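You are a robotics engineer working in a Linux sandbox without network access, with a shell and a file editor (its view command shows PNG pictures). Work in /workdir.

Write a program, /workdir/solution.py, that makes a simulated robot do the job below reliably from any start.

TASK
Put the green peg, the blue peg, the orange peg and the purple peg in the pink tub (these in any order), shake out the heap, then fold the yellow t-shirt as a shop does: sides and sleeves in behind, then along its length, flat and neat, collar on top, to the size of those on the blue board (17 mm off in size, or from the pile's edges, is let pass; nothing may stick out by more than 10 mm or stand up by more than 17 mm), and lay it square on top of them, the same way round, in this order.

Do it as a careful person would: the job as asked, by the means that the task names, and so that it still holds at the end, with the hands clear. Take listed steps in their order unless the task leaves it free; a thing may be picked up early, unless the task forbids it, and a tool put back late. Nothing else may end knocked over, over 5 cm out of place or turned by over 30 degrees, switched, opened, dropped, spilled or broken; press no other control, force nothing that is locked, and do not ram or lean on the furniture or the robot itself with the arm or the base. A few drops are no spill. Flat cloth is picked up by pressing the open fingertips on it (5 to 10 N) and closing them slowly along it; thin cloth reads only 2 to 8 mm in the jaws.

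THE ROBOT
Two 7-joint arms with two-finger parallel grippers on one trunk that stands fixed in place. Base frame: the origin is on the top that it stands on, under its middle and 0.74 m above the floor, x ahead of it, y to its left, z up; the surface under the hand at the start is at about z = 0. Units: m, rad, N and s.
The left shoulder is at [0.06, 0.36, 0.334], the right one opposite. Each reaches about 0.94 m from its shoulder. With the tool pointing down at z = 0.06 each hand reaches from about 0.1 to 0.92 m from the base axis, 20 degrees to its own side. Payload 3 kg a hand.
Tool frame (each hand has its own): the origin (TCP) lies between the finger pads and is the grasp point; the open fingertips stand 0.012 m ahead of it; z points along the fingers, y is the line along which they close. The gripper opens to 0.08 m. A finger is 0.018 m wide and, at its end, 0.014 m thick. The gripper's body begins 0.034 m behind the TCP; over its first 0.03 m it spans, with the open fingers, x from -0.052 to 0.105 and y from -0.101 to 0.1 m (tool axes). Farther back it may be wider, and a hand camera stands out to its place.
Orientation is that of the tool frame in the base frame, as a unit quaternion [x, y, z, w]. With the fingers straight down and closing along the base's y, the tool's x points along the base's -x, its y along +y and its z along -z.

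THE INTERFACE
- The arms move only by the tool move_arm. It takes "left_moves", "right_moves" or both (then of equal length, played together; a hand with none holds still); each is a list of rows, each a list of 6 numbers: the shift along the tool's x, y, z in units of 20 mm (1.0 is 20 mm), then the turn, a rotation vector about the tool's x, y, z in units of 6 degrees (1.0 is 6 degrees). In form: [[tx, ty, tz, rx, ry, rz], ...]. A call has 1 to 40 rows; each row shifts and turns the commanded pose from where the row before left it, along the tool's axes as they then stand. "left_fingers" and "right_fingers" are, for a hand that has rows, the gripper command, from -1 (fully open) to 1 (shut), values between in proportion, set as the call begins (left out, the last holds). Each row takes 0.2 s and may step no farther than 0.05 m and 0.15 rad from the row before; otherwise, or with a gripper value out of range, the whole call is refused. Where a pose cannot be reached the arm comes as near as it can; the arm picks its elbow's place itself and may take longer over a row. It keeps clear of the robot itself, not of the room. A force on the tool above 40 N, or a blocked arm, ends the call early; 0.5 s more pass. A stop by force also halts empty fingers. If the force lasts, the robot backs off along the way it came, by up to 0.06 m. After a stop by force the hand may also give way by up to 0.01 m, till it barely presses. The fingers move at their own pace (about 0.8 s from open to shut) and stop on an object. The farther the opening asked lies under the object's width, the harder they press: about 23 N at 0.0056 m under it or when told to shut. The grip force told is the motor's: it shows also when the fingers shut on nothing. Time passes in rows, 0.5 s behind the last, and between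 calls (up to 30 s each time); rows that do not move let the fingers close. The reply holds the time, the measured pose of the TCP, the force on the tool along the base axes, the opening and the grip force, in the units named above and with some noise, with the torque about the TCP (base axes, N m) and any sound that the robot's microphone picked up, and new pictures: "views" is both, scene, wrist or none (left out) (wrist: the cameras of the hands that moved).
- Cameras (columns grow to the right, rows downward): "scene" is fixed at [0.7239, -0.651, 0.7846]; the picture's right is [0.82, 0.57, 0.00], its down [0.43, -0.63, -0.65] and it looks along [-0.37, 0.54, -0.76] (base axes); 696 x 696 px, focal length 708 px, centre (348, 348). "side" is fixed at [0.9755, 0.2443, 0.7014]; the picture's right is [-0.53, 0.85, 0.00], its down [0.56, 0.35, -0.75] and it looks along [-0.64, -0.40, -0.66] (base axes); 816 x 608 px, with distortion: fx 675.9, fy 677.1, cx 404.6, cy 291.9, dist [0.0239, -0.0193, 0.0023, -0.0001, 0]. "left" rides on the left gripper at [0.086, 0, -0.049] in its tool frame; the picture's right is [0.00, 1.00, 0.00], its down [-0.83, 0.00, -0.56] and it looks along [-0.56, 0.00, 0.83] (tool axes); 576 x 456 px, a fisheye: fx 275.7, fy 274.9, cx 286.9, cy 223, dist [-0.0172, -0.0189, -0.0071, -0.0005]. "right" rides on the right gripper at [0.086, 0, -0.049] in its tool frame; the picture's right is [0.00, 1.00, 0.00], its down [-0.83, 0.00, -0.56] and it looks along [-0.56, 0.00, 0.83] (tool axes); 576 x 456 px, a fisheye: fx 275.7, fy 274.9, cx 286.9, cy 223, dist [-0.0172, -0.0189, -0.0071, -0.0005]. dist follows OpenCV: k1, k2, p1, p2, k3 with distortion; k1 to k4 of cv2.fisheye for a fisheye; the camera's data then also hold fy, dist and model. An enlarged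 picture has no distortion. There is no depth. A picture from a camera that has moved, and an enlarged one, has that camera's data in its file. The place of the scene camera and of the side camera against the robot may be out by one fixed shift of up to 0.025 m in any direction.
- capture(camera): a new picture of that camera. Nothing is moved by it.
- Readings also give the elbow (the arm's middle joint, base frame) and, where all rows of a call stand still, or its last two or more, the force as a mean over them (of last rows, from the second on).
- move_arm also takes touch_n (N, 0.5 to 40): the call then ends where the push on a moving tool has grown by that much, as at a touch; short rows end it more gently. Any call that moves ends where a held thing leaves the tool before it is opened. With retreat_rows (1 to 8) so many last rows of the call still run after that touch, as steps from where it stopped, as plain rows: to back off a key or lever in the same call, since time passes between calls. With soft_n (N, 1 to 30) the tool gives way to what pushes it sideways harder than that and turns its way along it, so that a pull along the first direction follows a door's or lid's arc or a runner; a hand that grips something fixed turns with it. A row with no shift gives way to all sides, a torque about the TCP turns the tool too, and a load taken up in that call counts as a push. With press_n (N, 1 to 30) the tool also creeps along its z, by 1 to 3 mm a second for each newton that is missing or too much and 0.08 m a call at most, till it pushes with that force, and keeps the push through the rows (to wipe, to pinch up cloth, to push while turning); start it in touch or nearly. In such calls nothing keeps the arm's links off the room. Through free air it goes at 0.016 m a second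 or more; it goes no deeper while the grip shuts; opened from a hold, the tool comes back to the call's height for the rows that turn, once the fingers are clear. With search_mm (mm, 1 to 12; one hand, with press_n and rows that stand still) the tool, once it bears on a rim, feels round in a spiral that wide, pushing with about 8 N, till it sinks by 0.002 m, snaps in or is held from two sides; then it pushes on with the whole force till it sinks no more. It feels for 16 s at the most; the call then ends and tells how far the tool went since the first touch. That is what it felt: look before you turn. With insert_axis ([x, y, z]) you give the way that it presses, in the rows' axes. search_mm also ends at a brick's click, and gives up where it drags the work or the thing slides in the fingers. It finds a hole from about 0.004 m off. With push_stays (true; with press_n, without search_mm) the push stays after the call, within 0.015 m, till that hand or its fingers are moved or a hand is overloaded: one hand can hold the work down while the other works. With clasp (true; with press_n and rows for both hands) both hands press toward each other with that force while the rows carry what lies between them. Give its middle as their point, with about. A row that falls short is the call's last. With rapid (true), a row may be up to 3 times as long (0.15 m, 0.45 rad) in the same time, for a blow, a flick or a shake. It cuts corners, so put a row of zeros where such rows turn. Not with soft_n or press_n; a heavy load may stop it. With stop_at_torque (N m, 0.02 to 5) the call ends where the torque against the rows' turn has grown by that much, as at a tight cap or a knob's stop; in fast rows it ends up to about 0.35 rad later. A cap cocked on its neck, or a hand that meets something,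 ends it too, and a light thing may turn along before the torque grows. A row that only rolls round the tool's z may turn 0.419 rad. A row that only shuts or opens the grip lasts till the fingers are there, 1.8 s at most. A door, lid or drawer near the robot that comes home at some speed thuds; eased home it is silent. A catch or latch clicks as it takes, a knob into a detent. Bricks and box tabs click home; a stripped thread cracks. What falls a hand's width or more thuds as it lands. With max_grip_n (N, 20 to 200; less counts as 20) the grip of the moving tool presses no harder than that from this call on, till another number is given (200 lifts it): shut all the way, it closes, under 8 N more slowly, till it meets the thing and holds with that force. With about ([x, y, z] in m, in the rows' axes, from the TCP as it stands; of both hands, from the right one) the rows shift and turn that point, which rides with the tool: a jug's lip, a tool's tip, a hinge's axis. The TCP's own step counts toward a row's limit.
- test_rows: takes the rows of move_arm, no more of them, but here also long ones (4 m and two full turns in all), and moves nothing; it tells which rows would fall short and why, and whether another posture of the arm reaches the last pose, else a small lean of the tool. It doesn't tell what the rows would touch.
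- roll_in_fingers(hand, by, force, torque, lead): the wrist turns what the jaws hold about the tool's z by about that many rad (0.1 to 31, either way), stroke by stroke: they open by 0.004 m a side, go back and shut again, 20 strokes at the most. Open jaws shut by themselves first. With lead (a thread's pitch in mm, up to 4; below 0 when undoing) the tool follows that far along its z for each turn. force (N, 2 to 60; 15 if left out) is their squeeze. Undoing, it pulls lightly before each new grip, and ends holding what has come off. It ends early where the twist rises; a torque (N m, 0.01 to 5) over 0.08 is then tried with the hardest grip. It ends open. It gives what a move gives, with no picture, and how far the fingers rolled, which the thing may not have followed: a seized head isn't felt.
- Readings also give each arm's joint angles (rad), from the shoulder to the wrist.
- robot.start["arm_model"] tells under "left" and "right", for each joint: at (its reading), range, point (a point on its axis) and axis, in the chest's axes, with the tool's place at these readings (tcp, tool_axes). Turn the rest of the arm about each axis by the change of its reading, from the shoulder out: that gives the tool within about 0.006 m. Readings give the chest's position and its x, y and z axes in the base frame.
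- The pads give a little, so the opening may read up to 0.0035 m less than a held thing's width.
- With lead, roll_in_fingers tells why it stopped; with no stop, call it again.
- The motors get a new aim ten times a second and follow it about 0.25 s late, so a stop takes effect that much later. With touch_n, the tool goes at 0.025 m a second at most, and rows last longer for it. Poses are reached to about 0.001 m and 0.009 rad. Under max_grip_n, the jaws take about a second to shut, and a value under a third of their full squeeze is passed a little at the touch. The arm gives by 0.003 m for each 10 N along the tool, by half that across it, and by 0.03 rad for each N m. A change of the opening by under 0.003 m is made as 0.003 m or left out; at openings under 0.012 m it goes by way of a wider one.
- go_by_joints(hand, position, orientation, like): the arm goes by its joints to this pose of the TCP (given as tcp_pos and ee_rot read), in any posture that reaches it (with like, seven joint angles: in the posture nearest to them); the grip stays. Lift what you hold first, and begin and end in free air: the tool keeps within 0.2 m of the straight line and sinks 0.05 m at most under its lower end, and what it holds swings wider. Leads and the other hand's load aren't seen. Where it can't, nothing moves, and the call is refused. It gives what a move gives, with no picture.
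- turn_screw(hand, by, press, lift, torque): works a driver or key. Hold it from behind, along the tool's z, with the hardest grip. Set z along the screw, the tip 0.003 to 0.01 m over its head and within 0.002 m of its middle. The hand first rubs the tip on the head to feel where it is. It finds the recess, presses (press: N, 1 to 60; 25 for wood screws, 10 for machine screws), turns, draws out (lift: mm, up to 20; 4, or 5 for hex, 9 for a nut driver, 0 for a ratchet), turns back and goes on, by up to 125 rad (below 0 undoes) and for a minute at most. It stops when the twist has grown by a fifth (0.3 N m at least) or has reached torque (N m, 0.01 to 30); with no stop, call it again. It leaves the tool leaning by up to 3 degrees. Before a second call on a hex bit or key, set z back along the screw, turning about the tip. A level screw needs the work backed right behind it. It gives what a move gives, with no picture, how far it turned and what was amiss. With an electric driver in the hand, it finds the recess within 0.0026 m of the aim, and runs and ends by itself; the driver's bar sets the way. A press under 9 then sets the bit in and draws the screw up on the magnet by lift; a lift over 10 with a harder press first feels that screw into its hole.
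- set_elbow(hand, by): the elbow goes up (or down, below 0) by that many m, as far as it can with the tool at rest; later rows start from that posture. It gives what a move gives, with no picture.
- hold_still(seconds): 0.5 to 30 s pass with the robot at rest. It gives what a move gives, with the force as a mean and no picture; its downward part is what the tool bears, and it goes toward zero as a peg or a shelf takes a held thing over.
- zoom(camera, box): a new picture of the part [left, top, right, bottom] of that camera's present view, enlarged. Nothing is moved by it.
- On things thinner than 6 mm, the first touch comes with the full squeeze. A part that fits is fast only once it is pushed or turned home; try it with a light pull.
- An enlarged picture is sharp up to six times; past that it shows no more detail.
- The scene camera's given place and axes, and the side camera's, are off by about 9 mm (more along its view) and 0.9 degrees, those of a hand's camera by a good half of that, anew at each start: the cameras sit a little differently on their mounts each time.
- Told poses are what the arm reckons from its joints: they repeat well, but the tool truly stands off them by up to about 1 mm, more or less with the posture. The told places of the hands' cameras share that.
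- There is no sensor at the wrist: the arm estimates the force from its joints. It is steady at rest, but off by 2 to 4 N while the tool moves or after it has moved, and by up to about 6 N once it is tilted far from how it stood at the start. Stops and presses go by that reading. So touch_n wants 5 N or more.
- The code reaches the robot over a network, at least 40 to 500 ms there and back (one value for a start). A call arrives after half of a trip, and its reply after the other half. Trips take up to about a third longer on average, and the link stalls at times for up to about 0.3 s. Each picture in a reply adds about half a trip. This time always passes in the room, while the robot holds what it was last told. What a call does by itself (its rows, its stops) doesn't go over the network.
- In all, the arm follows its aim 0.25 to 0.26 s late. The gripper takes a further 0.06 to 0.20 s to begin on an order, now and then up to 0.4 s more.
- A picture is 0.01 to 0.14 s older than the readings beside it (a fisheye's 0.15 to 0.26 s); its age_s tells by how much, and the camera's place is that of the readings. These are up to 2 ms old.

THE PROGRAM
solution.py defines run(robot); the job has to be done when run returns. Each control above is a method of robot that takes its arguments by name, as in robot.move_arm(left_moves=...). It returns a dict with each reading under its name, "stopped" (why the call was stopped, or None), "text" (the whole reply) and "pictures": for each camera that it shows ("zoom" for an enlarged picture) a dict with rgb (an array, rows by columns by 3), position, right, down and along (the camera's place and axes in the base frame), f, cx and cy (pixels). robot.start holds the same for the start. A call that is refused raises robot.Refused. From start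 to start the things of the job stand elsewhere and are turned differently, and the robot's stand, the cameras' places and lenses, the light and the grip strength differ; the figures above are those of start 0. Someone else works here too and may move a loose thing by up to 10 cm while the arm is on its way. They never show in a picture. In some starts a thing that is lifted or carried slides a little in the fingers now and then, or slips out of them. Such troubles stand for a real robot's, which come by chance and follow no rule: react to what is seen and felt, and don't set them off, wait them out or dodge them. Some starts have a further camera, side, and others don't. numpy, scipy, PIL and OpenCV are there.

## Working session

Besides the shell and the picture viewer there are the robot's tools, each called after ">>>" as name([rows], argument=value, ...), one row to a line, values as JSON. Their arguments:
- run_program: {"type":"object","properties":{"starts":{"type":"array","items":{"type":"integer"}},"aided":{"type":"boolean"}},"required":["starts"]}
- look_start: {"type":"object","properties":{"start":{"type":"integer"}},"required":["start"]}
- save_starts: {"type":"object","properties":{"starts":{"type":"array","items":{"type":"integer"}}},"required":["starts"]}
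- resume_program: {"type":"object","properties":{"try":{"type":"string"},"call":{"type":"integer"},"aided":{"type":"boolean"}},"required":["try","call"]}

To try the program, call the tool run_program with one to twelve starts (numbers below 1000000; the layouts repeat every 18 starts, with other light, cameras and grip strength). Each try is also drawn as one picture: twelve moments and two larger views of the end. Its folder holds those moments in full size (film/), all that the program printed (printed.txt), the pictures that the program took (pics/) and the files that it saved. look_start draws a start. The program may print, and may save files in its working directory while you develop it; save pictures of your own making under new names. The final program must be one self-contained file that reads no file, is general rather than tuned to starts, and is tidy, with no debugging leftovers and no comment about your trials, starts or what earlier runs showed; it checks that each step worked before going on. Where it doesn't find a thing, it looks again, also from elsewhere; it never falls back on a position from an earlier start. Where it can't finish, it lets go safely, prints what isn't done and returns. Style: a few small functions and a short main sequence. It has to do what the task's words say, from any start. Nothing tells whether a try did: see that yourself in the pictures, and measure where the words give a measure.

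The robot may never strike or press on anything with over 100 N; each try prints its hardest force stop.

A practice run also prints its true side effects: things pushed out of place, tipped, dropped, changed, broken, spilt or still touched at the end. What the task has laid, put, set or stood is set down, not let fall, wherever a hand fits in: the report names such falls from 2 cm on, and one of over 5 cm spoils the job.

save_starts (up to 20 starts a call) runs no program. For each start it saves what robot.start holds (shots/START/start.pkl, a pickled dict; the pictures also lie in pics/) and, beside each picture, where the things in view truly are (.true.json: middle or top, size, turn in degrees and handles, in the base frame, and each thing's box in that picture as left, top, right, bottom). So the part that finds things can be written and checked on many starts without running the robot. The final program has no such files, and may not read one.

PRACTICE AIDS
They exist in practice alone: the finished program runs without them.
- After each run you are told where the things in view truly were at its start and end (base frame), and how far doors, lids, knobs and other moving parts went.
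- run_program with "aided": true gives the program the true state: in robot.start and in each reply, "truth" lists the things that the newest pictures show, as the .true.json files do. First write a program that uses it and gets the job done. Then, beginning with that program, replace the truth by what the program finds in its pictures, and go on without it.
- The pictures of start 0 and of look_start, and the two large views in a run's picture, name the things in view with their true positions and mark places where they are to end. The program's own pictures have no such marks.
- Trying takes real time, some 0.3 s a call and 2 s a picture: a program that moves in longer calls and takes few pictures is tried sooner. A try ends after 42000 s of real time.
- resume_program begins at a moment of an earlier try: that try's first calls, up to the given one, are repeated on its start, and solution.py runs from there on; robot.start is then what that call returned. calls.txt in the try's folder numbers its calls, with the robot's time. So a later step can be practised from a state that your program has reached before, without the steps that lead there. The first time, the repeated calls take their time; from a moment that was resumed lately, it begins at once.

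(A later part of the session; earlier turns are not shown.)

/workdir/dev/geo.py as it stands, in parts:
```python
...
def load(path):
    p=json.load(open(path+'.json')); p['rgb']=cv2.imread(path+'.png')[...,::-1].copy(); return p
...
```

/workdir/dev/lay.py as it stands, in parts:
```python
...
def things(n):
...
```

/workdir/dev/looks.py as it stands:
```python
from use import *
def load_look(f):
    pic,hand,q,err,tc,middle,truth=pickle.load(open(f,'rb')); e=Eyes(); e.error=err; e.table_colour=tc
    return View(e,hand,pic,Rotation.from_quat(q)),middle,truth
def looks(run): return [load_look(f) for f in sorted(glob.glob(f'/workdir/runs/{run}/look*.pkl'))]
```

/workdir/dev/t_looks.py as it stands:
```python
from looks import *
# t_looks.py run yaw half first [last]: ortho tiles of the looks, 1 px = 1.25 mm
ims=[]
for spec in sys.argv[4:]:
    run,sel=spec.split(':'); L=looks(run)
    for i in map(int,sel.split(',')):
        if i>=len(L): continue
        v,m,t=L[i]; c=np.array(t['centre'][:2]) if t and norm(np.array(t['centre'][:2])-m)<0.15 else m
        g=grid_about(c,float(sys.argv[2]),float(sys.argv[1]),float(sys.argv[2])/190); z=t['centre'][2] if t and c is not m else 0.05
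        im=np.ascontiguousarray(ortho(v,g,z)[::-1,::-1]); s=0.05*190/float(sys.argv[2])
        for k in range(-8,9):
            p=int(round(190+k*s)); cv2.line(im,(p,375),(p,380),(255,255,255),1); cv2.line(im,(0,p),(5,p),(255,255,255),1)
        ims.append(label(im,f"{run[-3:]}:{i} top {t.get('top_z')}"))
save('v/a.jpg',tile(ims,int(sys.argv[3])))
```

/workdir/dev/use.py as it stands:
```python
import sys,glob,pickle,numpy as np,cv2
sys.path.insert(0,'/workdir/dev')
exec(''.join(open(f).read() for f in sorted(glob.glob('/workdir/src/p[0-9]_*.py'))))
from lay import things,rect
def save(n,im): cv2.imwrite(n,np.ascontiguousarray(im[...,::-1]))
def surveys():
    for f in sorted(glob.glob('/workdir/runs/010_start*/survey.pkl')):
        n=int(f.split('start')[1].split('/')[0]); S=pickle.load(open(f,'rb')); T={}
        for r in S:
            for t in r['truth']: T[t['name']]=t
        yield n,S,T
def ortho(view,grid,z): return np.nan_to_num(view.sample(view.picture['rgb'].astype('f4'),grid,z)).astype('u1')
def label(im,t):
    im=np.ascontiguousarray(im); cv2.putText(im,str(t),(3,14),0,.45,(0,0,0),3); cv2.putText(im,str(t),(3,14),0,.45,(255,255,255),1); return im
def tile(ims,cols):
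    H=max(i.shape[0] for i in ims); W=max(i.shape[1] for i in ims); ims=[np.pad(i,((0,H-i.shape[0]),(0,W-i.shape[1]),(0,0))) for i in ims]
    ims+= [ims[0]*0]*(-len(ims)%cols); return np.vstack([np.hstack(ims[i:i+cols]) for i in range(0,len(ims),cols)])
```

```bash
cd /workdir/dev; cat t_map.py; cat lay.py; python3 lay.py | cut -c1-250
```

```text
from use import *
ims=[]; D={}
for n,S,T in surveys():
    w=Eyes(); V=[w.view(r,h) for r in S for h in HANDS]
    t=Table(V,np.vstack([UNDERSIDE,FINGERS])); p=Pile(V); t.mark(p); hem,yaw=choose_site(t)
    D[n%18]=(t,p,hem,yaw,T)
    yw=0 if n%18==5 else 45; mid=np.array([0.42,0.15]) if n%18==5 else np.array([0.36,-0.06])
    g=grid_about(mid,(0.48,0.6),yw,0.003)[::-1,::-1]
    im=ortho(V[0],g,0); im2=ortho(V[1],g,0); im=np.where((im.sum(2)==0)[...,None]|((g-mid)@heading(yw+90)<-0.1)[...,None]&(im2.sum(2)>0)[...,None],im2,im).copy()
    px=lambda q:np.round(np.c_[200-(q-mid)@heading(yw+90)/0.003,160-(q-mid)@heading(yw)/0.003]).astype('i4')
    ax=heading(np.array([yaw,yaw+90]))
    cv2.polylines(im,[px(hem+np.array([(0,.092),(-.446,.092),(-.446,-.092),(0,-.092)])@ax)],True,(0,255,0),1)
    cv2.polylines(im,[px(hem+np.array([(0,.156),(-.446,.156),(-.446,-.156),(0,-.156)])@ax)],True,(255,255,0),1)
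    for k in {'pink tub','washing basin','laundry board'}&set(T): cv2.polylines(im,[px(rect(T[k]))],True,(255,0,0),1)
    for c,r in (((0,0),.06),((.06,.36),.1),((.06,-.36),.1)): cv2.circle(im,tuple(px(np.array([c]))[0].tolist()),int(r/.003),(0,255,255),1)
    ims.append(label(im,f'{n%18} site {yaw} pile {p.yaw:.0f}'))
pickle.dump({k:(t.room,t.height,p.middle,p.size,p.yaw,hem,yaw,T) for k,(t,p,hem,yaw,T) in D.items()},open('maps.pkl','wb'))
save('v/a.jpg',tile(ims,4))
import json,glob,numpy as np,cv2,pickle
def things(n):
    d={}
    for f in glob.glob(f'/workdir/shots/{n}/pics/*.true.json'):
        for t in json.load(open(f))['things']: d[t['name']]=t
    for f in glob.glob('/workdir/runs/004_start*/survey.pkl'):
        if int(f.split('start')[1].split('/')[0])%18==n:
            for r in pickle.load(open(f,'rb')):
                for t in r['truth']: d[t['name']]=t
    return d
def rect(t):
    a=np.radians(t['yaw']); e=np.array([np.cos(a),np.sin(a)]); f=np.array([-e[1],e[0]]); c=np.array(t['centre'][:2]); s=t['size']
    return np.array([c+e*s[0]/2*i+f*s[1]/2*j for i,j in((1,1),(1,-1),(-1,-1),(-1,1))])
if __name__=='__main__':
    uv=lambda p:np.array([p[...,0]+p[...,1],p[...,1]-p[...,0]]).T/2**.5
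    for n in range(18):
        T=things(n); s=f'{n:2d}'
        if n==5: continue
        for k in('pink tub','washing basin','laundry board'):
            if k not in T: s+=f' | {k[-5:]} ?'; continue
            q=uv(rect(T[k])); two=q[np.argsort(q[:,1])][(slice(0,2) if k[0]=='l' else slice(2,4))]; two=two[np.argsort(two[:,0])]
            s+=f" | {k[-5:]} "+' '.join(f'({a:.3f},{b:.3f})' for a,b in two)
        print(s)
 0 | k tub (0.134,-0.546) (0.237,-0.585) | basin (0.284,-0.544) (0.504,-0.552) | board (0.237,-0.111) (0.497,-0.120)
 1 | k tub (0.119,-0.575) (0.229,-0.573) | basin (0.248,-0.532) (0.468,-0.532) | board ?
 2 | k tub (0.118,-0.599) (0.227,-0.586) | basin ? | board ?
 3 | k tub (0.013,-0.574) (0.117,-0.540) | basin (0.214,-0.491) (0.434,-0.491) | board (0.074,-0.080) (0.323,-0.156)
 4 | k tub (0.020,-0.615) (0.130,-0.615) | basin (0.161,-0.553) (0.380,-0.530) | board (0.067,-0.103) (0.318,-0.170)
 6 | k tub (0.103,-0.577) (0.205,-0.536) | basin (0.273,-0.515) (0.493,-0.522) | board ?
 7 | k tub (0.132,-0.544) (0.233,-0.587) | basin ? | board ?
 8 | k tub (0.022,-0.615) (0.132,-0.615) | basin (0.186,-0.594) (0.406,-0.594) | board (0.071,-0.078) (0.317,-0.163)
 9 | k tub (0.135,-0.560) (0.243,-0.581) | basin (0.268,-0.506) (0.488,-0.490) | board ?
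10 | k tub (0.093,-0.577) (0.198,-0.543) | basin ? | board ?
11 | k tub (0.104,-0.585) (0.213,-0.568) | basin (0.247,-0.524) (0.467,-0.521) | board (0.228,-0.164) (0.463,-0.054)
12 | k tub (0.120,-0.611) (0.230,-0.605) | basin (0.270,-0.515) (0.487,-0.481) | board (0.171,-0.128) (0.430,-0.146)
13 | k tub (0.103,-0.581) (0.213,-0.575) | basin (0.246,-0.523) (0.466,-0.508) | board (0.265,-0.160) (0.500,-0.050)
14 | k tub (0.038,-0.553) (0.146,-0.574) | basin (0.195,-0.529) (0.415,-0.529) | board ?
15 | k tub (0.102,-0.578) (0.211,-0.563) | basin ? | board ?
16 | k tub (0.134,-0.587) (0.244,-0.598) | basin ? | board ?
17 | k tub (0.109,-0.587) (0.217,-0.566) | basin ? | board (0.124,-0.055) (0.363,-0.157)
```

```bash
cd /workdir/dev; python3 - <<'E'
from use import *
D=pickle.load(open('maps.pkl','rb'))
uv=lambda p:np.array([p[0]+p[1],p[1]-p[0]]).round(3)/2**.5
for k,(room,h,mid,size,yaw,hem,ax,T) in D.items(): print(k,'pile',mid.round(3),'uv',uv(mid).round(3),size.round(3),round(yaw),'hem uv',uv(hem).round(3),ax)
for n in (3,4,8,14,17,10,13,15,16):
    T=things(n); print(n,{k:(v['centre'],v.get('yaw')) for k,v in T.items() if 'board' in k or 'white' in k})
E
python3 t_looks.py 45 0.3 4 012_start146:2 012_start147:2 012_start149:2 012_start150:2 011_start135:2,3,4,5
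```

```text
0 pile [0.271 0.26 ] uv [ 0.375 -0.008] [0.222 0.184] 44 hem uv [ 0.5   -0.309] 50
1 pile [0.202 0.228] uv [0.304 0.019] [0.222 0.198] 62 hem uv [ 0.462 -0.309] 50
2 pile [0.235 0.213] uv [ 0.317 -0.016] [0.224 0.182] 35 hem uv [ 0.474 -0.385] 40
3 pile [0.168 0.156] uv [ 0.229 -0.008] [0.23 0.18] 27 hem uv [ 0.436 -0.322] 45
4 pile [0.183 0.135] uv [ 0.225 -0.035] [0.228 0.176] 30 hem uv [ 0.436 -0.347] 45
5 pile [0.548 0.565] uv [0.788 0.012] [0.23  0.202] -18 hem uv [ 0.576 -0.309] -10
6 pile [0.266 0.244] uv [ 0.361 -0.016] [0.224 0.186] 47 hem uv [ 0.449 -0.322] 45
7 pile [0.269 0.239] uv [ 0.359 -0.021] [0.222 0.184] 42 hem uv [ 0.455 -0.366] 40
8 pile [0.172 0.153] uv [ 0.231 -0.013] [0.239 0.184] 25 hem uv [ 0.424 -0.36 ] 40
9 pile [0.26  0.281] uv [0.383 0.016] [0.222 0.198] 47 hem uv [ 0.481 -0.303] 50
11 pile [0.22  0.215] uv [ 0.307 -0.004] [0.218 0.192] 70 hem uv [ 0.468 -0.315] 50
12 pile [0.238 0.197] uv [ 0.308 -0.029] [0.222 0.182] 41 hem uv [ 0.462 -0.309] 55
3 {'folded white t-shirt': ([0.168, 0.155, 0.039], 119.0), 'laundry board': ([0.172, 0.154, 0.004], 118.0)}
4 {'folded white t-shirt': ([0.174, 0.136, 0.039], 121.0), 'laundry board': ([0.178, 0.135, 0.004], 120.0)}
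8 {'folded white t-shirt': ([0.17, 0.152, 0.039], 117.0), 'laundry board': ([0.174, 0.151, 0.004], 116.0)}
14 {}
17 {'folded white t-shirt': ([0.202, 0.201, 0.039], 114.0), 'laundry board': ([0.206, 0.199, 0.004], 112.0)}
10 {}
13 {'folded white t-shirt': ([0.237, 0.233, 0.039], 161.0), 'laundry board': ([0.241, 0.234, 0.004], 160.0)}
15 {}
16 {'folded white t-shirt': ([0.237, 0.216, 0.039], 157.0)}
```

View /workdir/dev/v/a.jpg

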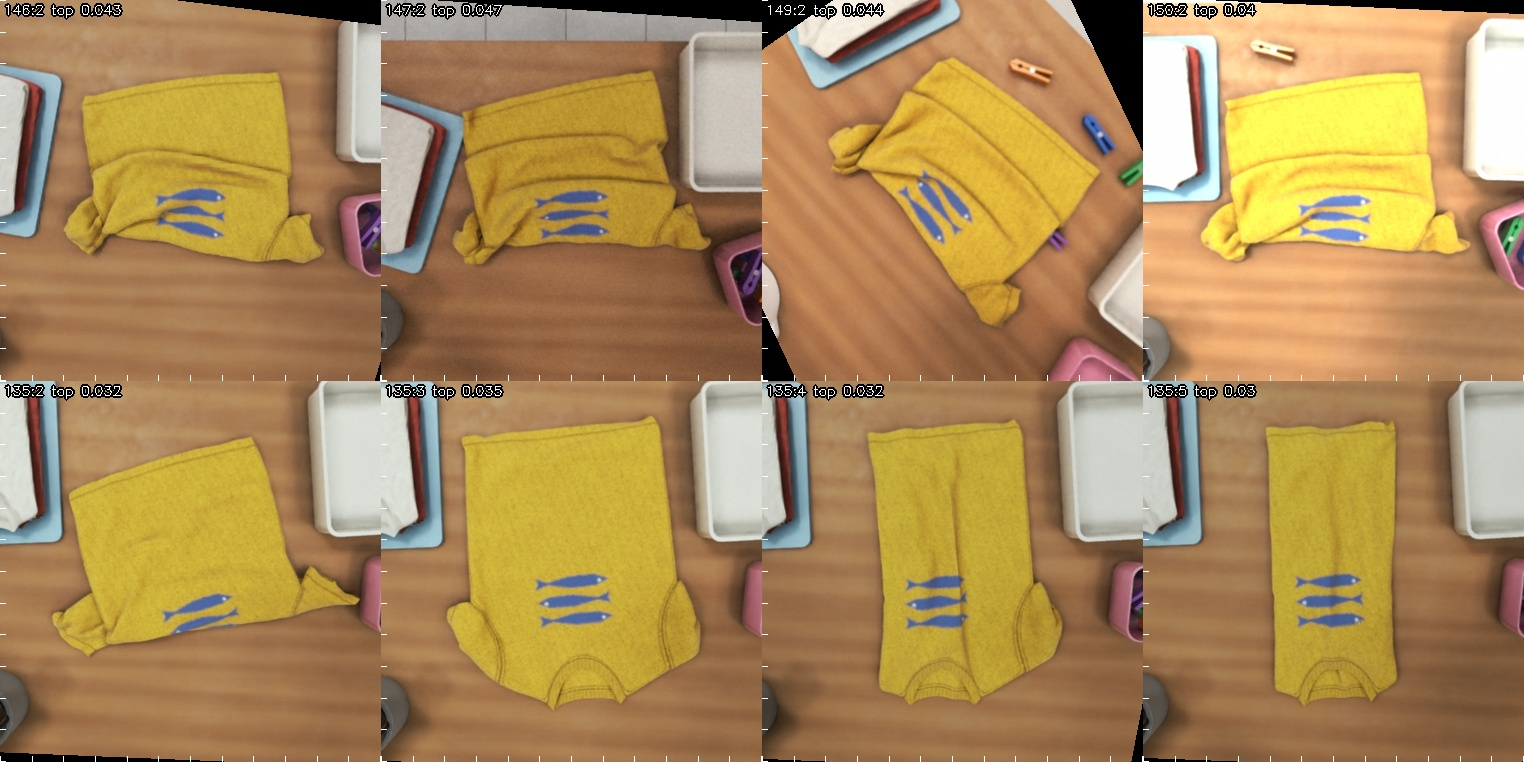

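```bash
cd /workdir; awk '/^def pinch/,/^def fold_length/' runs/011_start135/solution.py; grep -n "^K = \|VARIANTS" -A2 runs/011_start135/solution.py | cut -c1-300; head -1 runs/011_start135/log.txt; grep "spread" runs/011_start135/log.txt | sed -E 's/el\[[^]]*\]//g' | cut -c1-260
```

```text
def pinch(work, ways, gap):
    """Pinch the cloth at each way's first waypoint; gives the rest of the ways, fitted to the room."""
    arms = work.arms
    ways = work.plan({hand: [raised(way[0], 0.12), *way] for hand, way in ways.items()}, upright=(1,))
    work.go({hand: way[0] for hand, way in ways.items()}, opening=gap)
    for way in ways.values():
        way[1, 2] += 0.012 * (np.cos(np.radians(way[1, 4])) - 1) + 0.009 * abs(np.sin(np.radians(way[1, 4])))
    arms.follow({hand: [way[1] + [0, 0, rise, 0, 0, 0] for rise in (0.03, 0.01, 0.003, 0)] for hand, way in ways.items()})
    arms.follow({hand: [way[1]] for hand, way in ways.items()}, opening=0, max_grip_n=25)
    check_hold(arms, ways)
    return {hand: way[2:] for hand, way in ways.items()}


def part(ways, first, last=None):
    return {hand: way[first:last] for hand, way in ways.items()}


def lay_down(arms, ways, opening=0.016):
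    """Follow the ways to the third last waypoint, open there, and stroke the held edge flat on the way out."""
    arms.follow(part(ways, 0, -2), step=0.04)
    check_hold(arms, ways)
    arms.follow(part(ways, -3, -2), opening=opening)
    arms.follow(part(ways, -2, -1), step=0.012)
    arms.follow({hand: [way[-2] + [0, 0, 0.03, 0, 0, 0], way[-1]] for hand, way in ways.items()})


def laying(end, travel, drop, yaw, floor=0.0, lean=0.0, z=0.02):
    """Waypoints that lay cloth which hangs by drop so that the fingers finish at end, stroke it, and rise."""
    off = np.radians(travel - yaw)
    tilt = lean * np.array([np.cos(off), -np.sin(off)])
    way = [pose_at(end - heading(travel) * (h - z), floor + h, yaw) for h in np.linspace(drop, 0.06, 3 if drop > 0.2 else 2)]
    beyond = end + 0.045 * heading(travel)
    return way + [pose_at(end, floor + z, yaw, *tilt), pose_at(beyond, floor + z, yaw, *tilt), pose_at(beyond, floor + 0.12, yaw)]


def near(yaw, other):
    """The same line of closing, counted nearest to another."""
    return other + wrap(2 * (yaw - other)) / 2


def shake(arms, yaw):
    """Flick what hangs between the hands to and fro."""
    offsets = [np.r_[out * heading(yaw), up, 0, 0, 0] for out, up in
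               ((0.055, 0.045), (-0.045, 0), (0.055, 0.045), (-0.045, 0), (0.035, 0.04), (0, 0), (0, 0), (0, 0))]
    arms.play({hand: arms.pose(hand) + offsets for hand in HANDS}, rapid=True)
    check_hold(arms, HANDS)


# ---------------------------------------------------------------- shaking out

SIDES = {"left": 1, "right": -1}
SHIRT = np.array([[along, side * across] for side in (1, -1) for along, across in
                  [(0, 0), (0, 0.08), (0, 0.156), (-0.06, 0.156), (-0.12, 0.156), (-0.18, 0.156), (-0.25, 0.2),
                   (-0.31, 0.21), (-0.36, 0.13), (-0.41, 0.04), (-0.15, 0.06), (-0.3, 0.08)]])
STANCES = [((-0.44, 0.14, 0.5), (-0.44, -0.14, 0.5)), ((0, 0.14, 0.02), (0, -0.14, 0.02)),
           ((0, 0.095, 0.02), (-0.37, 0.095, 0.02)), ((0, -0.095, 0.02), (-0.37, -0.095, 0.02))]


def choose_site(table):
    """The hem's middle and the axis of the place with the most room for the flat shirt, in reach of both hands."""
    hems, best = TABLE[::3, ::3][table.room[::3, ::3] > 0.01], []
    for yaw in range(-10, 91, 5):
        axes = heading(np.array([yaw, yaw + 90]))
        score = table.read(table.room, hems[:, None] + SHIRT @ axes).min(1).clip(None, 0.06)
        top = np.argsort(-score)[:400]
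        for stance in STANCES:
            poses = {hand: np.c_[hems[top] + place[:2] @ axes, np.tile([place[2], 0, 0, 0], (len(top), 1))]
                     for hand, place in zip(HANDS, np.array(stance))}
            for hand, pose in poses.items():
                pose[:, 3] = bearing(pose[:, :2] - SHOULDER[hand][:2]) + WRIST_MIDDLE[hand]
                score[top] = np.min([score[top], reach_margin(hand, pose) + 0.03, norm(pose[:, :2]) - 0.15], 0)
            score[top] = np.minimum(score[top], arms_apart(poses) + 0.03)
        best.append((score[top].max(), yaw, hems[top[score[top].argmax()]]))
    return max(best, key=lambda entry: entry[0])[:0:-1]


def pull_out(work, heap):
    """Draw the heap's end toward the left hand; gives where the heap's middle and its long axis then lie."""
    yaw = bearing(np.linalg.eigh(np.cov(heap.points.T))[1][:, 1])
    yaw = near(yaw, bearing(SHOULDER["left"][:2] - heap.middle))
    tip = heap.tip(yaw)
    ends = grid_about(tip, 0.3, cell=0.01).reshape(-1, 2)
    ends = ends[(abs(norm(ends - tip) - 0.24) < 0.02) & (norm(ends - heap.tip(yaw + 180)) > 0.35)]
    score = [work.table.read(work.table.room, tip + (ends - tip) * share) - 0.05 for share in (0.5, 0.75, 1)]
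    for hand in HANDS:
        out = norm(ends - SHOULDER[hand][:2])
        score += [0.76 - out, out - 0.27]
    end = ends[np.argmax(np.min(score, 0))]
    drawn = yaw + wrap(bearing(end - heap.middle) - yaw)
    way = [pose_at(tip, PINCH_Z, yaw), pose_at(tip, 0.06, yaw), pose_at((tip + end) / 2, 0.12, (yaw + drawn) / 2),
           pose_at(end - 0.03 * heading(drawn), 0.06, drawn), pose_at(end, 0.024, drawn),
           pose_at(end + 0.03 * heading(drawn), 0.024, drawn), pose_at(end + 0.03 * heading(drawn), 0.12, drawn)]
    hand = min(HANDS, key=lambda hand: fitted(work.table, {hand: way}, (0,))[1])
    lay_down(work.arms, pinch(work, {hand: way}, 0.05), 0.04)
    return (end + heap.tip(yaw + 180)) / 2, bearing(end - heap.tip(yaw + 180))


def spread(work, drawn, hem, yaw):
    """Lift the shirt by its two ends, stretch it, shake it, and lay it down toward the robot."""
    arms, ways, across = work.arms, {}, heading(yaw + 90)
    for hand, side in SIDES.items():
        tip = drawn.tip(drawn.yaw + 90 - 90 * side)
        start = yaw + 90 + wrap(drawn.yaw - yaw - 90)
        line = hem + side * across * ARMS_SPAN / 2
        held = line - side * across * 0.03 - 0.2 * heading(yaw)
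        ways[hand] = [pose_at(tip, PINCH_Z, start), pose_at(tip, 0.2, start), pose_at(0.7 * tip + 0.3 * held, 0.45, 0.7 * start + 0.3 * (yaw + 90)),
                      pose_at(held, 0.46, yaw + 90), *laying(line - 0.31 * heading(yaw), yaw + 180, 0.37, yaw + 90, z=0.04)]
        ways[hand][-2][:2] = ways[hand][-1][:2] = ways[hand][-3][:2]
    ways = pinch(work, ways, 0.05)
    arms.follow(part(ways, 0, 3))
    check_hold(arms, HANDS)
    arms.follow({hand: [way[2] + np.r_[SIDES[hand] * 0.08 * across, 0, 0, 0, 0]] for hand, way in ways.items()}, step=0.01, touch_n=5)
    span = (arms.pose("left") - arms.pose("right"))[:2] @ across - 0.015
    for hand, way in ways.items():
        way[2:, :2] += np.outer(SIDES[hand] * span / 2 - (way[2:, :2] - hem) @ across, across)
    arms.follow(part(ways, 2, 3))
    shake(arms, yaw)
    lay_down(arms, part(ways, 3), 0.06)


def lay_flat(work, shirt, hem, yaw):
    """Lift the shirt by its hem's corners, shake it, and lay it out with the collar toward the robot."""
    arms, ways, grips = work.arms, {}, {}
    edges = shirt.square_up(0.02, 0.14)
    for hand, side in SIDES.items():
        across = edges[(side + 1) // 2] - side * 0.014
        grips[hand] = shirt.place(shirt.ends(across - side * 0.008)[1] - K["hem_bite"] + 0.0225, across)
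    span = norm(grips["left"] - grips["right"]) - 0.003
    for hand, side in SIDES.items():
        end = hem + side * heading(yaw + 90) * span / 2 - K["hem_bite"] * heading(yaw)
        ways[hand] = [pose_at(grips[hand], PINCH_Z, shirt.yaw + 90), pose_at(grips[hand] - 0.12 * shirt.axes[0], 0.25, shirt.yaw + 90),
                      pose_at(end - 0.22 * heading(yaw), 0.5, yaw + 90), *laying(end, yaw, 0.47, yaw + 90, lean=K["lean"], z=K["sweep_z"])]
    ways = pinch(work, ways, 0.045)
    arms.follow(part(ways, 0, 2))
    shake(arms, yaw)
    lay_down(arms, part(ways, 2))


# ---------------------------------------------------------------- folding

def fold_under(work, grips, outward, drop, yaw, gap, z, pinch_z=PINCH_Z):
    """Lift the cloth on a line, so that what lies beyond it hangs, and lay it back with that part underneath."""
    ways = {}
    for hand, grip in grips.items():
        way = laying(grip - (gap / 2 - 0.003) * heading(outward), outward, drop, yaw, lean=K["lean"], z=z)
        ways[hand] = [pose_at(grip, pinch_z, yaw), pose_at(grip - 0.015 * heading(outward), 0.06, yaw), *way]
    lay_down(work.arms, pinch(work, ways, gap))


def fold_side(work, shirt, across, side):
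    """Fold what lies beyond a line along the shirt in behind."""
    shoulder, hem = shirt.ends(across)
    grips = {"left": shirt.place(hem - 0.014, across), "right": shirt.place(shoulder + 0.02, across)}
    fold_under(work, grips, shirt.yaw + 90 * side, 0.16, shirt.yaw, K["gap"], K["sweep_z"] + 0.003, K["side_z"])


def fold_length(work, strip, length):
609:K = dict(gap=0.04, lean=0, sweep_z=0.02, hem_bite=0.035, side_z=0.0135)
610-
611-
--
933:    K.update(VARIANTS.get(START, {})); log(K)
934-    try: (MAIN or _run)(Spy(robot))
935-    except Exception as e:
--
938:MAIN = None; VARIANTS = {}
939:VARIANTS = {126: dict(gap=.04, lean=0, sweep_z=.02, hem_bite=.035), 128: dict(gap=.055, lean=0, sweep_z=.017, hem_bite=.026),
940-            132: dict(gap=.03, lean=0, sweep_z=.017, hem_bite=.02), 133: dict(gap=.04, lean=25, sweep_z=.023, hem_bite=.035),
941-            135: dict(gap=.055, lean=25, sweep_z=.023, hem_bite=.026), 127: dict(gap=.04, lean=0, sweep_z=.024, hem_bite=.026, side_z=.012)}
{'gap': 0.055, 'lean': 25, 'sweep_z': 0.023, 'hem_bite': 0.026, 'side_z': 0.0135}
50 move_arm spread/pinch/follow/play t=169.4 real=876  | l5 [0.3503, -0.3008, 0.0147] [-44, 0, 0] F[0.8, -0.1, 0.6] g0.0499 0.0  | r5 [0.5842, -0.5647, 0.0143] [136, 0, 0] F[-0.4, -0.9, -1.0] g0.0496 0.0 
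51 move_arm spread/pinch/follow/play t=171.5 real=926  | l1 [0.3488, -0.3018, 0.0144] [-44, 0, 0] F[1.7, -0.9, 3.3] g0.0048 31.8  | r1 [0.5833, -0.5641, 0.014] [136, 0, 0] F[-0.3, -1.0, 1.5] g0.0034 33.2 
52 move_arm do_shirt/spread/follow/play t=176.8 real=1060  | l17 [0.2824, 0.0672, 0.4604] [-40, 0, 0] F[0.1, -1.2, 0.1] g0.0048 31.5  | r17 [0.5327, -0.146, 0.4612] [140, 0, 0] F[-0.3, 1.1, -1.9] g0.0034 32.7 
53 move_arm do_shirt/spread/follow/play t=181.0 real=1155  | l9 [0.2206, 0.1201, 0.4598] [-40, 0, 0] F[4.1, -2.3, -0.6] g0.0048 31.2  | r9 [0.595, -0.1939, 0.4607] [140, 0, 0] F[-4.1, 1.7, -0.6] g0.0034 32.3 
54 move_arm do_shirt/spread/follow/play t=181.9 real=1178  | l1 [0.2254, 0.1168, 0.4607] [-40, 0, 0] F[2.3, 0.5, 1.0] g0.0048 31.9  | r1 [0.589, -0.1884, 0.4601] [140, 0, 0] F[-2.3, 0.2, -0.7] g0.0034 33.0 
55 move_arm do_shirt/spread/shake/play t=184.8 real=1248  | l8 [0.226, 0.117, 0.4607] [-40, 0, 0] F[1.8, -0.6, -0.2] g0.0048 31.3  | r8 [0.5879, -0.188, 0.46] [140, 0, 0] F[-1.9, 1.0, -0.7] g0.0034 33.2 
56 move_arm spread/lay_snapped/follow/play t=187.2 real=1311  | l6 [0.3671, 0.284, 0.3701] [-40, 0, 0] F[1.5, -1.1, 0.5] g0.0048 31.1  | r6 [0.7313, -0.0188, 0.3709] [140, 5, 0] F[-2.0, 0.1, -0.5] g0.0034 33.2 
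```

```bash
cd /workdir; for r in 011_start135 012_start146 012_start147 012_start149 012_start150 012_start153; do echo == $r; grep -A4 "shake/play" runs/$r/log.txt | head -12 | sed -E 's/el\[[^]]*\]//g; s/F\[[^]]*\]//g' | cut -c1-400; done; cd dev; python3 sheet.py 2>&1 | head -3; cat sheet.py
```

```text
== 011_start135
55 move_arm do_shirt/spread/shake/play t=184.8 real=1248  | l8 [0.226, 0.117, 0.4607] [-40, 0, 0]  g0.0048 31.3  | r8 [0.5879, -0.188, 0.46] [140, 0, 0]  g0.0034 33.2 
      SHIRT {'centre': [0.4, -0.018, 0.381], 'corners': [[0.595, -0.193, 0.458], [0.218, 0.126, 0.457], [0.216, 0.125, 0.465], [0.595, -0.193, 0.458]], 'top_z': 0.476, 'own_corners': [[0.501, -0.079, 0.177], [0.26, 0.079, 0.237], [0.232, 0.113, 0.448], [0.579, -0.181, 0.459]], 'lies_open': 0.17, 'neck': [0.398, -0.036, 0.365]}
56 move_arm spread/lay_snapped/follow/play t=187.2 real=1311  | l6 [0.3671, 0.284, 0.3701] [-40, 0, 0]  g0.0048 31.1  | r6 [0.7313, -0.0188, 0.3709] [140, 5, 0]  g0.0034 33.2 
      SHIRT {'centre': [0.546, 0.154, 0.29], 'corners': [[0.739, -0.024, 0.37], [0.359, 0.293, 0.366], [0.357, 0.292, 0.374], [0.739, -0.024, 0.37]], 'top_z': 0.386, 'own_corners': [[0.652, 0.098, 0.087], [0.428, 0.265, 0.143], [0.373, 0.281, 0.357], [0.723, -0.012, 0.369]], 'lies_open': 0.2, 'neck': [0.54, 0.131, 0.277]}
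57 move_arm lay_snapped/lay_down/follow/play t=192.0 real=1440  | l13 [0.1537, 0.0338, 0.0406] [-40, 0, 0]  g0.0048 30.9  | r13 [0.5186, -0.2741, 0.0391] [140, 0, 0]  g0.0034 33.3 
--
67 move_arm do_shirt/lay_flat/shake/play t=219.6 real=1681  | l8 [0.2662, 0.021, 0.4986] [-40, 0, 0]  g0.0019 28.2  | r8 [0.4883, -0.1671, 0.4987] [-40, 0, 0]  g0.0021 32.7 
      SHIRT {'centre': [0.37, -0.071, 0.267], 'corners': [[0.52, -0.168, 0.152], [0.243, 0.059, 0.14], [0.201, 0.028, 0.15], [0.472, -0.215, 0.13]], 'top_z': 0.499, 'own_corners': [[0.481, -0.161, 0.491], [0.266, 0.034, 0.484], [0.213, 0.036, 0.142], [0.506, -0.163, 0.152]], 'lies_open': 0.18, 'neck': [0.379, -0.072, 0.062]}
68 move_arm lay_flat/lay_snapped/follow/play t=222.0 real=1715  | l6 [0.12, -0.1533, 0.4694] [-40, 0, 0]  g0.0019 27.9  | r6 [0.3428, -0.3389, 0.4699] [-40, 0, 0]  g0.0021 33.2 
      SHIRT {'centre': [0.212, -0.257, 0.238], 'corners': [[0.359, -0.359, 0.122], [0.088, -0.135, 0.106], [0.039, -0.17, 0.126], [0.308, -0.404, 0.105]], 'top_z': 0.469, 'own_corners': [[0.336, -0.333, 0.462], [0.121, -0.141, 0.455], [0.05, -0.161, 0.117], [0.345, -0.352, 0.122]], 'lies_open': 0.21, 'neck': [0.212, -0.269, 0.034]}
69 move_arm lay_snapped/lay_down/follow/play t=227.2 real=1796  | l20 [0.4079, 0.189, 0.022] [-40, 10, -25]  g0.0019 28.2  | r20 [0.6318, 0.0034, 0.0247] [-40, 0, -25]  g0.0021 33.2 
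== 012_start146
79 move_arm do_shirt/spread/shake/play t=211.7 real=2286  | l8 [0.2846, 0.1169, 0.4603] [-50, -1, 0]  g0.0049 21.9  | r8 [0.5896, -0.2459, 0.4605] [130, 0, 0]  g0.0038 21.2 
      SHIRT {'centre': [0.437, -0.057, 0.372], 'corners': [[0.28, 0.124, 0.459], [0.28, 0.124, 0.459], [0.595, -0.254, 0.456], [0.596, -0.253, 0.456]], 'top_z': 0.475, 'own_corners': [[0.512, -0.154, 0.165], [0.328, 0.074, 0.211], [0.285, 0.117, 0.458], [0.584, -0.24, 0.457]], 'lies_open': 0.16, 'neck': [0.424, -0.074, 0.365]}
80 move_arm spread/lay_snapped/follow/play t=214.7 real=2400  | l6 [0.4534, 0.2578, 0.3701] [-50, 0, 0]  g0.0049 21.8  | r6 [0.7574, -0.1068, 0.3704] [130, 0, 0]  g0.0038 20.9 
      SHIRT {'centre': [0.604, 0.082, 0.281], 'corners': [[0.449, 0.265, 0.369], [0.449, 0.265, 0.369], [0.763, -0.115, 0.366], [0.764, -0.114, 0.366]], 'top_z': 0.385, 'own_corners': [[0.686, -0.012, 0.075], [0.493, 0.212, 0.122], [0.454, 0.258, 0.368], [0.752, -0.101, 0.367]], 'lies_open': 0.15, 'neck': [0.594, 0.067, 0.274]}
81 move_arm lay_snapped/lay_down/follow/play t=219.3 real=2579  | l14 [0.2471, -0.0106, 0.0415] [-50, 0, 0]  g0.0049 21.2  | r14 [0.459, -0.2626, 0.0403] [130, 0, 0]  g0.0038 21.2 
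--
93 move_arm do_shirt/lay_flat/shake/play t=246.6 real=3109  | l8 [0.3038, 0.02, 0.4976] [-50, 0, 0]  g0.002 20.4  | r8 [0.496, -0.2081, 0.4981] [-50, 0, 0]  g0.0014 20.6 
      SHIRT {'centre': [0.407, -0.104, 0.275], 'corners': [[0.304, 0.032, 0.483], [0.257, 0.006, 0.141], [0.506, -0.261, 0.156], [0.537, -0.205, 0.188]], 'top_z': 0.496, 'own_corners': [[0.51, -0.193, 0.461], [0.304, 0.032, 0.483], [0.263, 0.012, 0.138], [0.521, -0.194, 0.191]], 'lies_open': 0.15, 'neck': [0.431, -0.125, 0.077]}
Traceback (most recent call last):
  File "solution.py", line 1079, in run
    try: (MAIN or _run)(Spy(robot))
== 012_start147
79 move_arm do_shirt/spread/shake/play t=226.0 real=2451  | l8 [0.226, 0.1003, 0.4601] [-45, 0, 0]  g0.0049 22.8  | r8 [0.5619, -0.2365, 0.46] [135, 0, 0]  g0.004 8.2 
      SHIRT {'centre': [0.391, -0.057, 0.372], 'corners': [[0.567, -0.24, 0.457], [0.225, 0.109, 0.474], [0.22, 0.106, 0.462], [0.566, -0.242, 0.463]], 'top_z': 0.478, 'own_corners': [[0.463, -0.16, 0.17], [0.268, 0.064, 0.202], [0.233, 0.095, 0.475], [0.555, -0.23, 0.457]], 'lies_open': 0.14, 'neck': [0.393, -0.068, 0.36]}
80 move_arm spread/lay_snapped/follow/play t=228.4 real=2550  | l6 [0.3826, 0.2545, 0.3708] [-45, 0, 0]  g0.0049 23.5  | r6 [0.7176, -0.0814, 0.3698] [135, 0, 0]  g0.004 8.7 
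      SHIRT {'centre': [0.551, 0.102, 0.28], 'corners': [[0.723, -0.085, 0.367], [0.381, 0.263, 0.384], [0.377, 0.26, 0.372], [0.722, -0.087, 0.373]], 'top_z': 0.389, 'own_corners': [[0.657, 0.027, 0.076], [0.441, 0.239, 0.113], [0.389, 0.249, 0.385], [0.711, -0.075, 0.367]], 'lies_open': 0.18, 'neck': [0.543, 0.083, 0.27]}
81 move_arm lay_snapped/lay_down/follow/play t=232.5 real=2719  | l14 [0.201, -0.0293, 0.0391] [-45, 0, 0]  g0.0049 23.0  | r14 [0.4349, -0.2658, 0.0398] [135, 0, 0]  g0.004 8.2 
== 012_start149
88 move_arm do_shirt/spread/shake/play t=328.7 real=2528  | l8 [0.475, 0.4607, 0.4602] [-95, 0, 0]  g0.0046 32.6  | r8 [0.4331, -0.0121, 0.4604] [85, 0, 0]  g0.0035 30.6 
      SHIRT {'centre': [0.46, 0.234, 0.37], 'corners': [[0.477, 0.47, 0.465], [0.476, 0.469, 0.464], [0.432, -0.017, 0.446], [0.433, -0.018, 0.453]], 'top_z': 0.478, 'own_corners': [[0.434, 0.106, 0.166], [0.478, 0.402, 0.209], [0.475, 0.456, 0.462], [0.434, 0.004, 0.46]], 'lies_open': 0.14, 'neck': [0.445, 0.232, 0.357]}
89 move_arm spread/lay_snapped/follow/play t=331.1 real=2619  | l6 [0.6938, 0.443, 0.3692] [-95, 0, 0]  g0.0046 33.3  | r6 [0.6519, -0.0316, 0.3699] [85, 0, 0]  g0.0035 30.8 
      SHIRT {'centre': [0.685, 0.215, 0.281], 'corners': [[0.695, 0.451, 0.374], [0.694, 0.451, 0.373], [0.651, -0.037, 0.355], [0.652, -0.037, 0.362]], 'top_z': 0.387, 'own_corners': [[0.7, 0.079, 0.076], [0.705, 0.383, 0.12], [0.694, 0.438, 0.371], [0.653, -0.015, 0.37]], 'lies_open': 0.19, 'neck': [0.671, 0.212, 0.267]}
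90 move_arm lay_snapped/lay_down/follow/play t=335.1 real=2761  | l14 [0.3568, 0.3979, 0.0419] [-95, 0, 0]  g0.0046 33.0  | r14 [0.3291, 0.0708, 0.0413] [85, 0, 0]  g0.0035 31.3 
== 012_start150
101 move_arm do_shirt/spread/shake/play t=385.7 real=3029  | l8 [0.2442, 0.136, 0.4599] [-45, 0, 0]  g0.0044 21.3  | r8 [0.5804, -0.1983, 0.4603] [135, 0, 0]  g0.0036 20.5 
      SHIRT {'centre': [0.408, -0.025, 0.37], 'corners': [[0.591, -0.209, 0.461], [0.239, 0.142, 0.467], [0.237, 0.135, 0.476], [0.591, -0.209, 0.461]], 'top_z': 0.481, 'own_corners': [[0.505, -0.116, 0.166], [0.277, 0.072, 0.198], [0.25, 0.131, 0.468], [0.573, -0.191, 0.456]], 'lies_open': 0.14, 'neck': [0.401, -0.037, 0.361]}
102 move_arm spread/lay_snapped/follow/play t=388.6 real=3131  | l6 [0.4002, 0.2896, 0.3702] [-45, 0, 0]  g0.0044 21.7  | r6 [0.7359, -0.0461, 0.3688] [135, 0, 0]  g0.0036 20.8 
      SHIRT {'centre': [0.569, 0.133, 0.279], 'corners': [[0.746, -0.057, 0.369], [0.396, 0.296, 0.377], [0.394, 0.289, 0.386], [0.746, -0.057, 0.369]], 'top_z': 0.391, 'own_corners': [[0.681, 0.059, 0.076], [0.462, 0.264, 0.107], [0.406, 0.284, 0.378], [0.729, -0.039, 0.365]], 'lies_open': 0.18, 'neck': [0.561, 0.12, 0.27]}
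103 move_arm lay_snapped/lay_down/follow/play t=393.0 real=3306  | l14 [0.2174, 0.0059, 0.0406] [-45, 0, 0]  g0.0044 20.8  | r14 [0.453, -0.2305, 0.0413] [135, 0, 0]  g0.0036 20.9 
== 012_start153
79 move_arm do_shirt/spread/shake/play t=223.4 real=2335  | l8 [0.2347, 0.127, 0.4601] [-40, 0, 0]  g0.0046 26.8  | r8 [0.5975, -0.1788, 0.4597] [140, 0, 0]  g0.0038 25.5 
      SHIRT {'centre': [0.416, -0.017, 0.372], 'corners': [[0.608, -0.186, 0.455], [0.236, 0.136, 0.472], [0.231, 0.129, 0.467], [0.608, -0.186, 0.455]], 'top_z': 0.475, 'own_corners': [[0.524, -0.086, 0.172], [0.288, 0.094, 0.205], [0.246, 0.119, 0.467], [0.588, -0.171, 0.456]], 'lies_open': 0.18, 'neck': [0.413, -0.031, 0.36]}
80 move_arm spread/lay_snapped/follow/play t=226.5 real=2458  | l6 [0.3766, 0.2928, 0.3712] [-40, 0, 0]  g0.0046 26.9  | r6 [0.7392, -0.0121, 0.3704] [140, 0, -10]  g0.0038 25.0 
      SHIRT {'centre': [0.557, 0.148, 0.283], 'corners': [[0.75, -0.018, 0.366], [0.377, 0.302, 0.383], [0.373, 0.294, 0.378], [0.75, -0.018, 0.366]], 'top_z': 0.386, 'own_corners': [[0.655, 0.065, 0.083], [0.418, 0.251, 0.116], [0.387, 0.285, 0.378], [0.73, -0.003, 0.367]], 'lies_open': 0.13, 'neck': [0.555, 0.135, 0.27]}
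81 move_arm lay_snapped/lay_down/follow/play t=231.2 real=2651  | l14 [0.2207, -0.0053, 0.0403] [-40, 0, 0]  g0.0046 26.8  | r14 [0.4727, -0.2161, 0.0398] [140, 0, 0]  g0.0038 25.4 
--
92 move_arm do_shirt/lay_flat/shake/play t=257.4 real=3129  | l8 [0.2757, 0.0287, 0.4973] [-40, 0, 0]  g0.0019 26.5  | r8 [0.498, -0.1539, 0.4991] [-40, 0, 0]  g0.0019 27.3 
      SHIRT {'centre': [0.382, -0.063, 0.262], 'corners': [[0.539, -0.148, 0.153], [0.242, 0.06, 0.143], [0.218, 0.019, 0.137], [0.48, -0.19, 0.129]], 'top_z': 0.497, 'own_corners': [[0.499, -0.154, 0.486], [0.269, 0.036, 0.48], [0.225, 0.025, 0.145], [0.525, -0.143, 0.157]], 'lies_open': 0.16, 'neck': [0.389, -0.06, 0.058]}
93 move_arm lay_flat/lay_snapped/follow/play t=260.6 real=3212  | l6 [0.1296, -0.1418, 0.4701] [-40, 0, 0]  g0.0019 26.4  | r6 [0.3522, -0.3287, 0.4702] [-40, 0, 0]  g0.0019 27.7 
      SHIRT {'centre': [0.242, -0.226, 0.234], 'corners': [[0.405, -0.308, 0.127], [0.104, -0.098, 0.117], [0.085, -0.142, 0.107], [0.345, -0.344, 0.098]], 'top_z': 0.47, 'own_corners': [[0.354, -0.33, 0.457], [0.123, -0.135, 0.453], [0.09, -0.136, 0.115], [0.392, -0.302, 0.131]], 'lies_open': 0.15, 'neck': [0.26, -0.207, 0.031]}
94 move_arm lay_snapped/lay_down/follow/play t=266.5 real=3390  | l20 [0.4164, 0.1966, 0.0214] [-40, 10, -25]  g0.0019 27.3  | r20 [0.6394, 0.0107, 0.0243] [-40, -5, -15]  g0.0019 26.9 
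Traceback (most recent call last):
  File "/workdir/dev/sheet.py", line 3, in <module>
    out,cols,H=sys.argv[1],int(sys.argv[2]),int(sys.argv[3]); ims=[]
import sys,cv2,numpy as np,glob,os
# usage: sheet.py out cols height files...
out,cols,H=sys.argv[1],int(sys.argv[2]),int(sys.argv[3]); ims=[]
for f in sys.argv[4:]:
    im=cv2.imread(f)
    if im is None: print('missing',f); continue
    im=cv2.resize(im,(int(im.shape[1]*H/im.shape[0]),H),interpolation=cv2.INTER_AREA)
    p=f.split('/'); lab=(p[-3].split('_')[0]+' ' if len(p)>2 and p[-2] in('pics','film') else (p[-2]+' ' if len(p)>1 else ''))+p[-1][:-4]
    cv2.putText(im,lab,(3,14),0,.45,(0,0,0),3); cv2.putText(im,lab,(3,14),0,.45,(255,255,255),1); ims.append(im)
rows=[np.hstack(ims[i:i+cols]) for i in range(0,len(ims),cols)]
W=max(r.shape[1] for r in rows)
cv2.imwrite(out,np.vstack([np.pad(r,((0,0),(0,W-r.shape[1]),(0,0))) for r in rows]),[1,90])
```

```bash
cd /workdir; python3 - <<'E'
import pickle,glob,re,collections
c=collections.Counter(); ex={}
for f in glob.glob('runs/01[67]_*/oracle.pkl'):
    for o in pickle.load(open(f,'rb')):
        t=o[-1]
        if not isinstance(t,str): continue
        for l in t.split('\n'):
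            k=re.sub(r'[-\d.]+','#',l)[:110]; c[k]+=1; ex[k]=l
for k,n in c.most_common(14): print(n,ex[k][:420])
E
grep -h -B1 -A1 "meet\|as far as" runs/012_*/log.txt | cut -c1-700 | head -30
```

```text
911 every row is in reach
88 right hand would fall short: row 25 (row 25: the arm would meet the other arm; short by 0.005 m and 0.0 rad; another posture of the arm reaches the last pose)
75 right hand would fall short: row 26, 27 (row 26: the arm would meet the other arm; short by 0.007 m and 0.0 rad; another posture of the arm reaches the last pose)
73 right hand would fall short: row 15, 16, 17, 18, 19, 20, 21, 22, 23, 24 (row 15: the arm would meet the other arm; short by 0.004 m and 0.0 rad; another posture of the arm reaches the last pose)
71 right hand would fall short: row 21, 22, 23, 24 (row 21: the arm would meet the other arm; short by 0.005 m and 0.0 rad; another posture of the arm reaches the last pose)
62 right hand would fall short: row 19, 20, 21, 22, 23, 24 (row 19: the arm would meet the other arm; short by 0.006 m and 0.0 rad; another posture of the arm reaches the last pose)
62 right hand would fall short: row 23, 24, 25 (row 23: the arm would meet the other arm; short by 0.006 m and 0.0 rad; another posture of the arm reaches the last pose)
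60 left hand would fall short: row 28, 29, 30, 31, 32, 33, 34 (row 28: the arm would meet the robot's body; short by 0.009 m and 0.0 rad; no clear posture reaches the last pose from here)
54 right hand would fall short: row 21, 22, 23, 24, 25, 26, 27 (row 21: the arm would meet the other arm; short by 0.003 m and 0.0 rad; another posture of the arm reaches the last pose)
53 left hand would fall short: row 28, 29, 30, 31, 32, 33, 34, 35, 36 (row 28: the arm would meet the robot's body; short by 0.003 m and 0.0 rad; no clear posture reaches the last pose from here)
50 left hand would fall short: row 32, 33, 34, 35, 36, 37 (row 32: the arm would meet the robot's body; short by 0.01 m and 0.0 rad; no clear posture reaches the last pose from here; it does with the tool turned by [0.227, 0.471, 0.087] rad about the base axes)
49 left hand would fall short: row 31, 32, 33, 34, 35, 36, 37, 38 (row 31: the arm would meet the robot's body; short by 0.004 m and 0.0 rad; no clear posture reaches the last pose from here; it does with the tool turned by [0.209, 0.07, 0.122] rad about the base axes)
49 right hand would fall short: row 16, 17, 18, 19, 20, 21, 22, 23, 24 (row 16: the arm would meet the other arm; short by 0.006 m and 0.0 rad; another posture of the arm reaches the last pose)
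46 left hand would fall short: row 30, 31, 32, 33 (row 30: the arm would meet the robot's body; short by 0.004 m and 0.0 rad; no clear posture reaches the last pose from here)
110 test_rows pinch/plan_logged/approach/shortfall t=None real=3534 
       ['left hand would fall short: row 2 (row 2: the arm would meet the other arm; short by 0.031 m and 0.052 rad; another posture of the arm reaches the last pose)']
111 move_arm approach/go/travel/play t=414.6 real=3547  | l5 [0.3821, 0.1732, 0.1142] [-42, 0, 0] F[-0.1, -0.7, 0.1] g0.045 0.1 el[0.13, 0.33, 0.65] | r5 [0.6175, -0.0042, 0.1138] [-42, 0, 0] F[-0.3, 1.1, 0.1] g0.046 0.2 el[0.15, -0.05, 0.4]
112 test_rows pinch/plan_logged/approach/shortfall t=None real=3551 
       ['left hand would fall short: row 2 (row 2: the arm would meet the other arm; short by 0.031 m and 0.052 rad; another posture of the arm reaches the last pose)']
113 move_arm approach/go/travel/play t=421.6 real=3581  | l25 [0.3814, 0.1728, 0.1132] [-42, 0, 0] F[0.0, -0.2, -1.1] g0.045 0.0 el[0.13, 0.33, 0.65] | r25 [0.6182, -0.0046, 0.1135] [138, 0, 0] F[-2.0, 1.1, 1.2] g0.046 0.1 el[0.17, -0.08, 0.46]
114 test_rows pinch/plan_logged/approach/shortfall t=None real=3586 
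       ['left hand would fall short: row 2 (row 2: the arm would meet the other arm; short by 0.011 m and 0.017 rad; another posture of the arm reaches the last pose)', 'right hand would fall short: row 3 (row 3: the arm would meet the other arm; short by 0.256 m and 0.157 rad; another posture of the arm reaches the last pose)']
Traceback (most recent call last):
```

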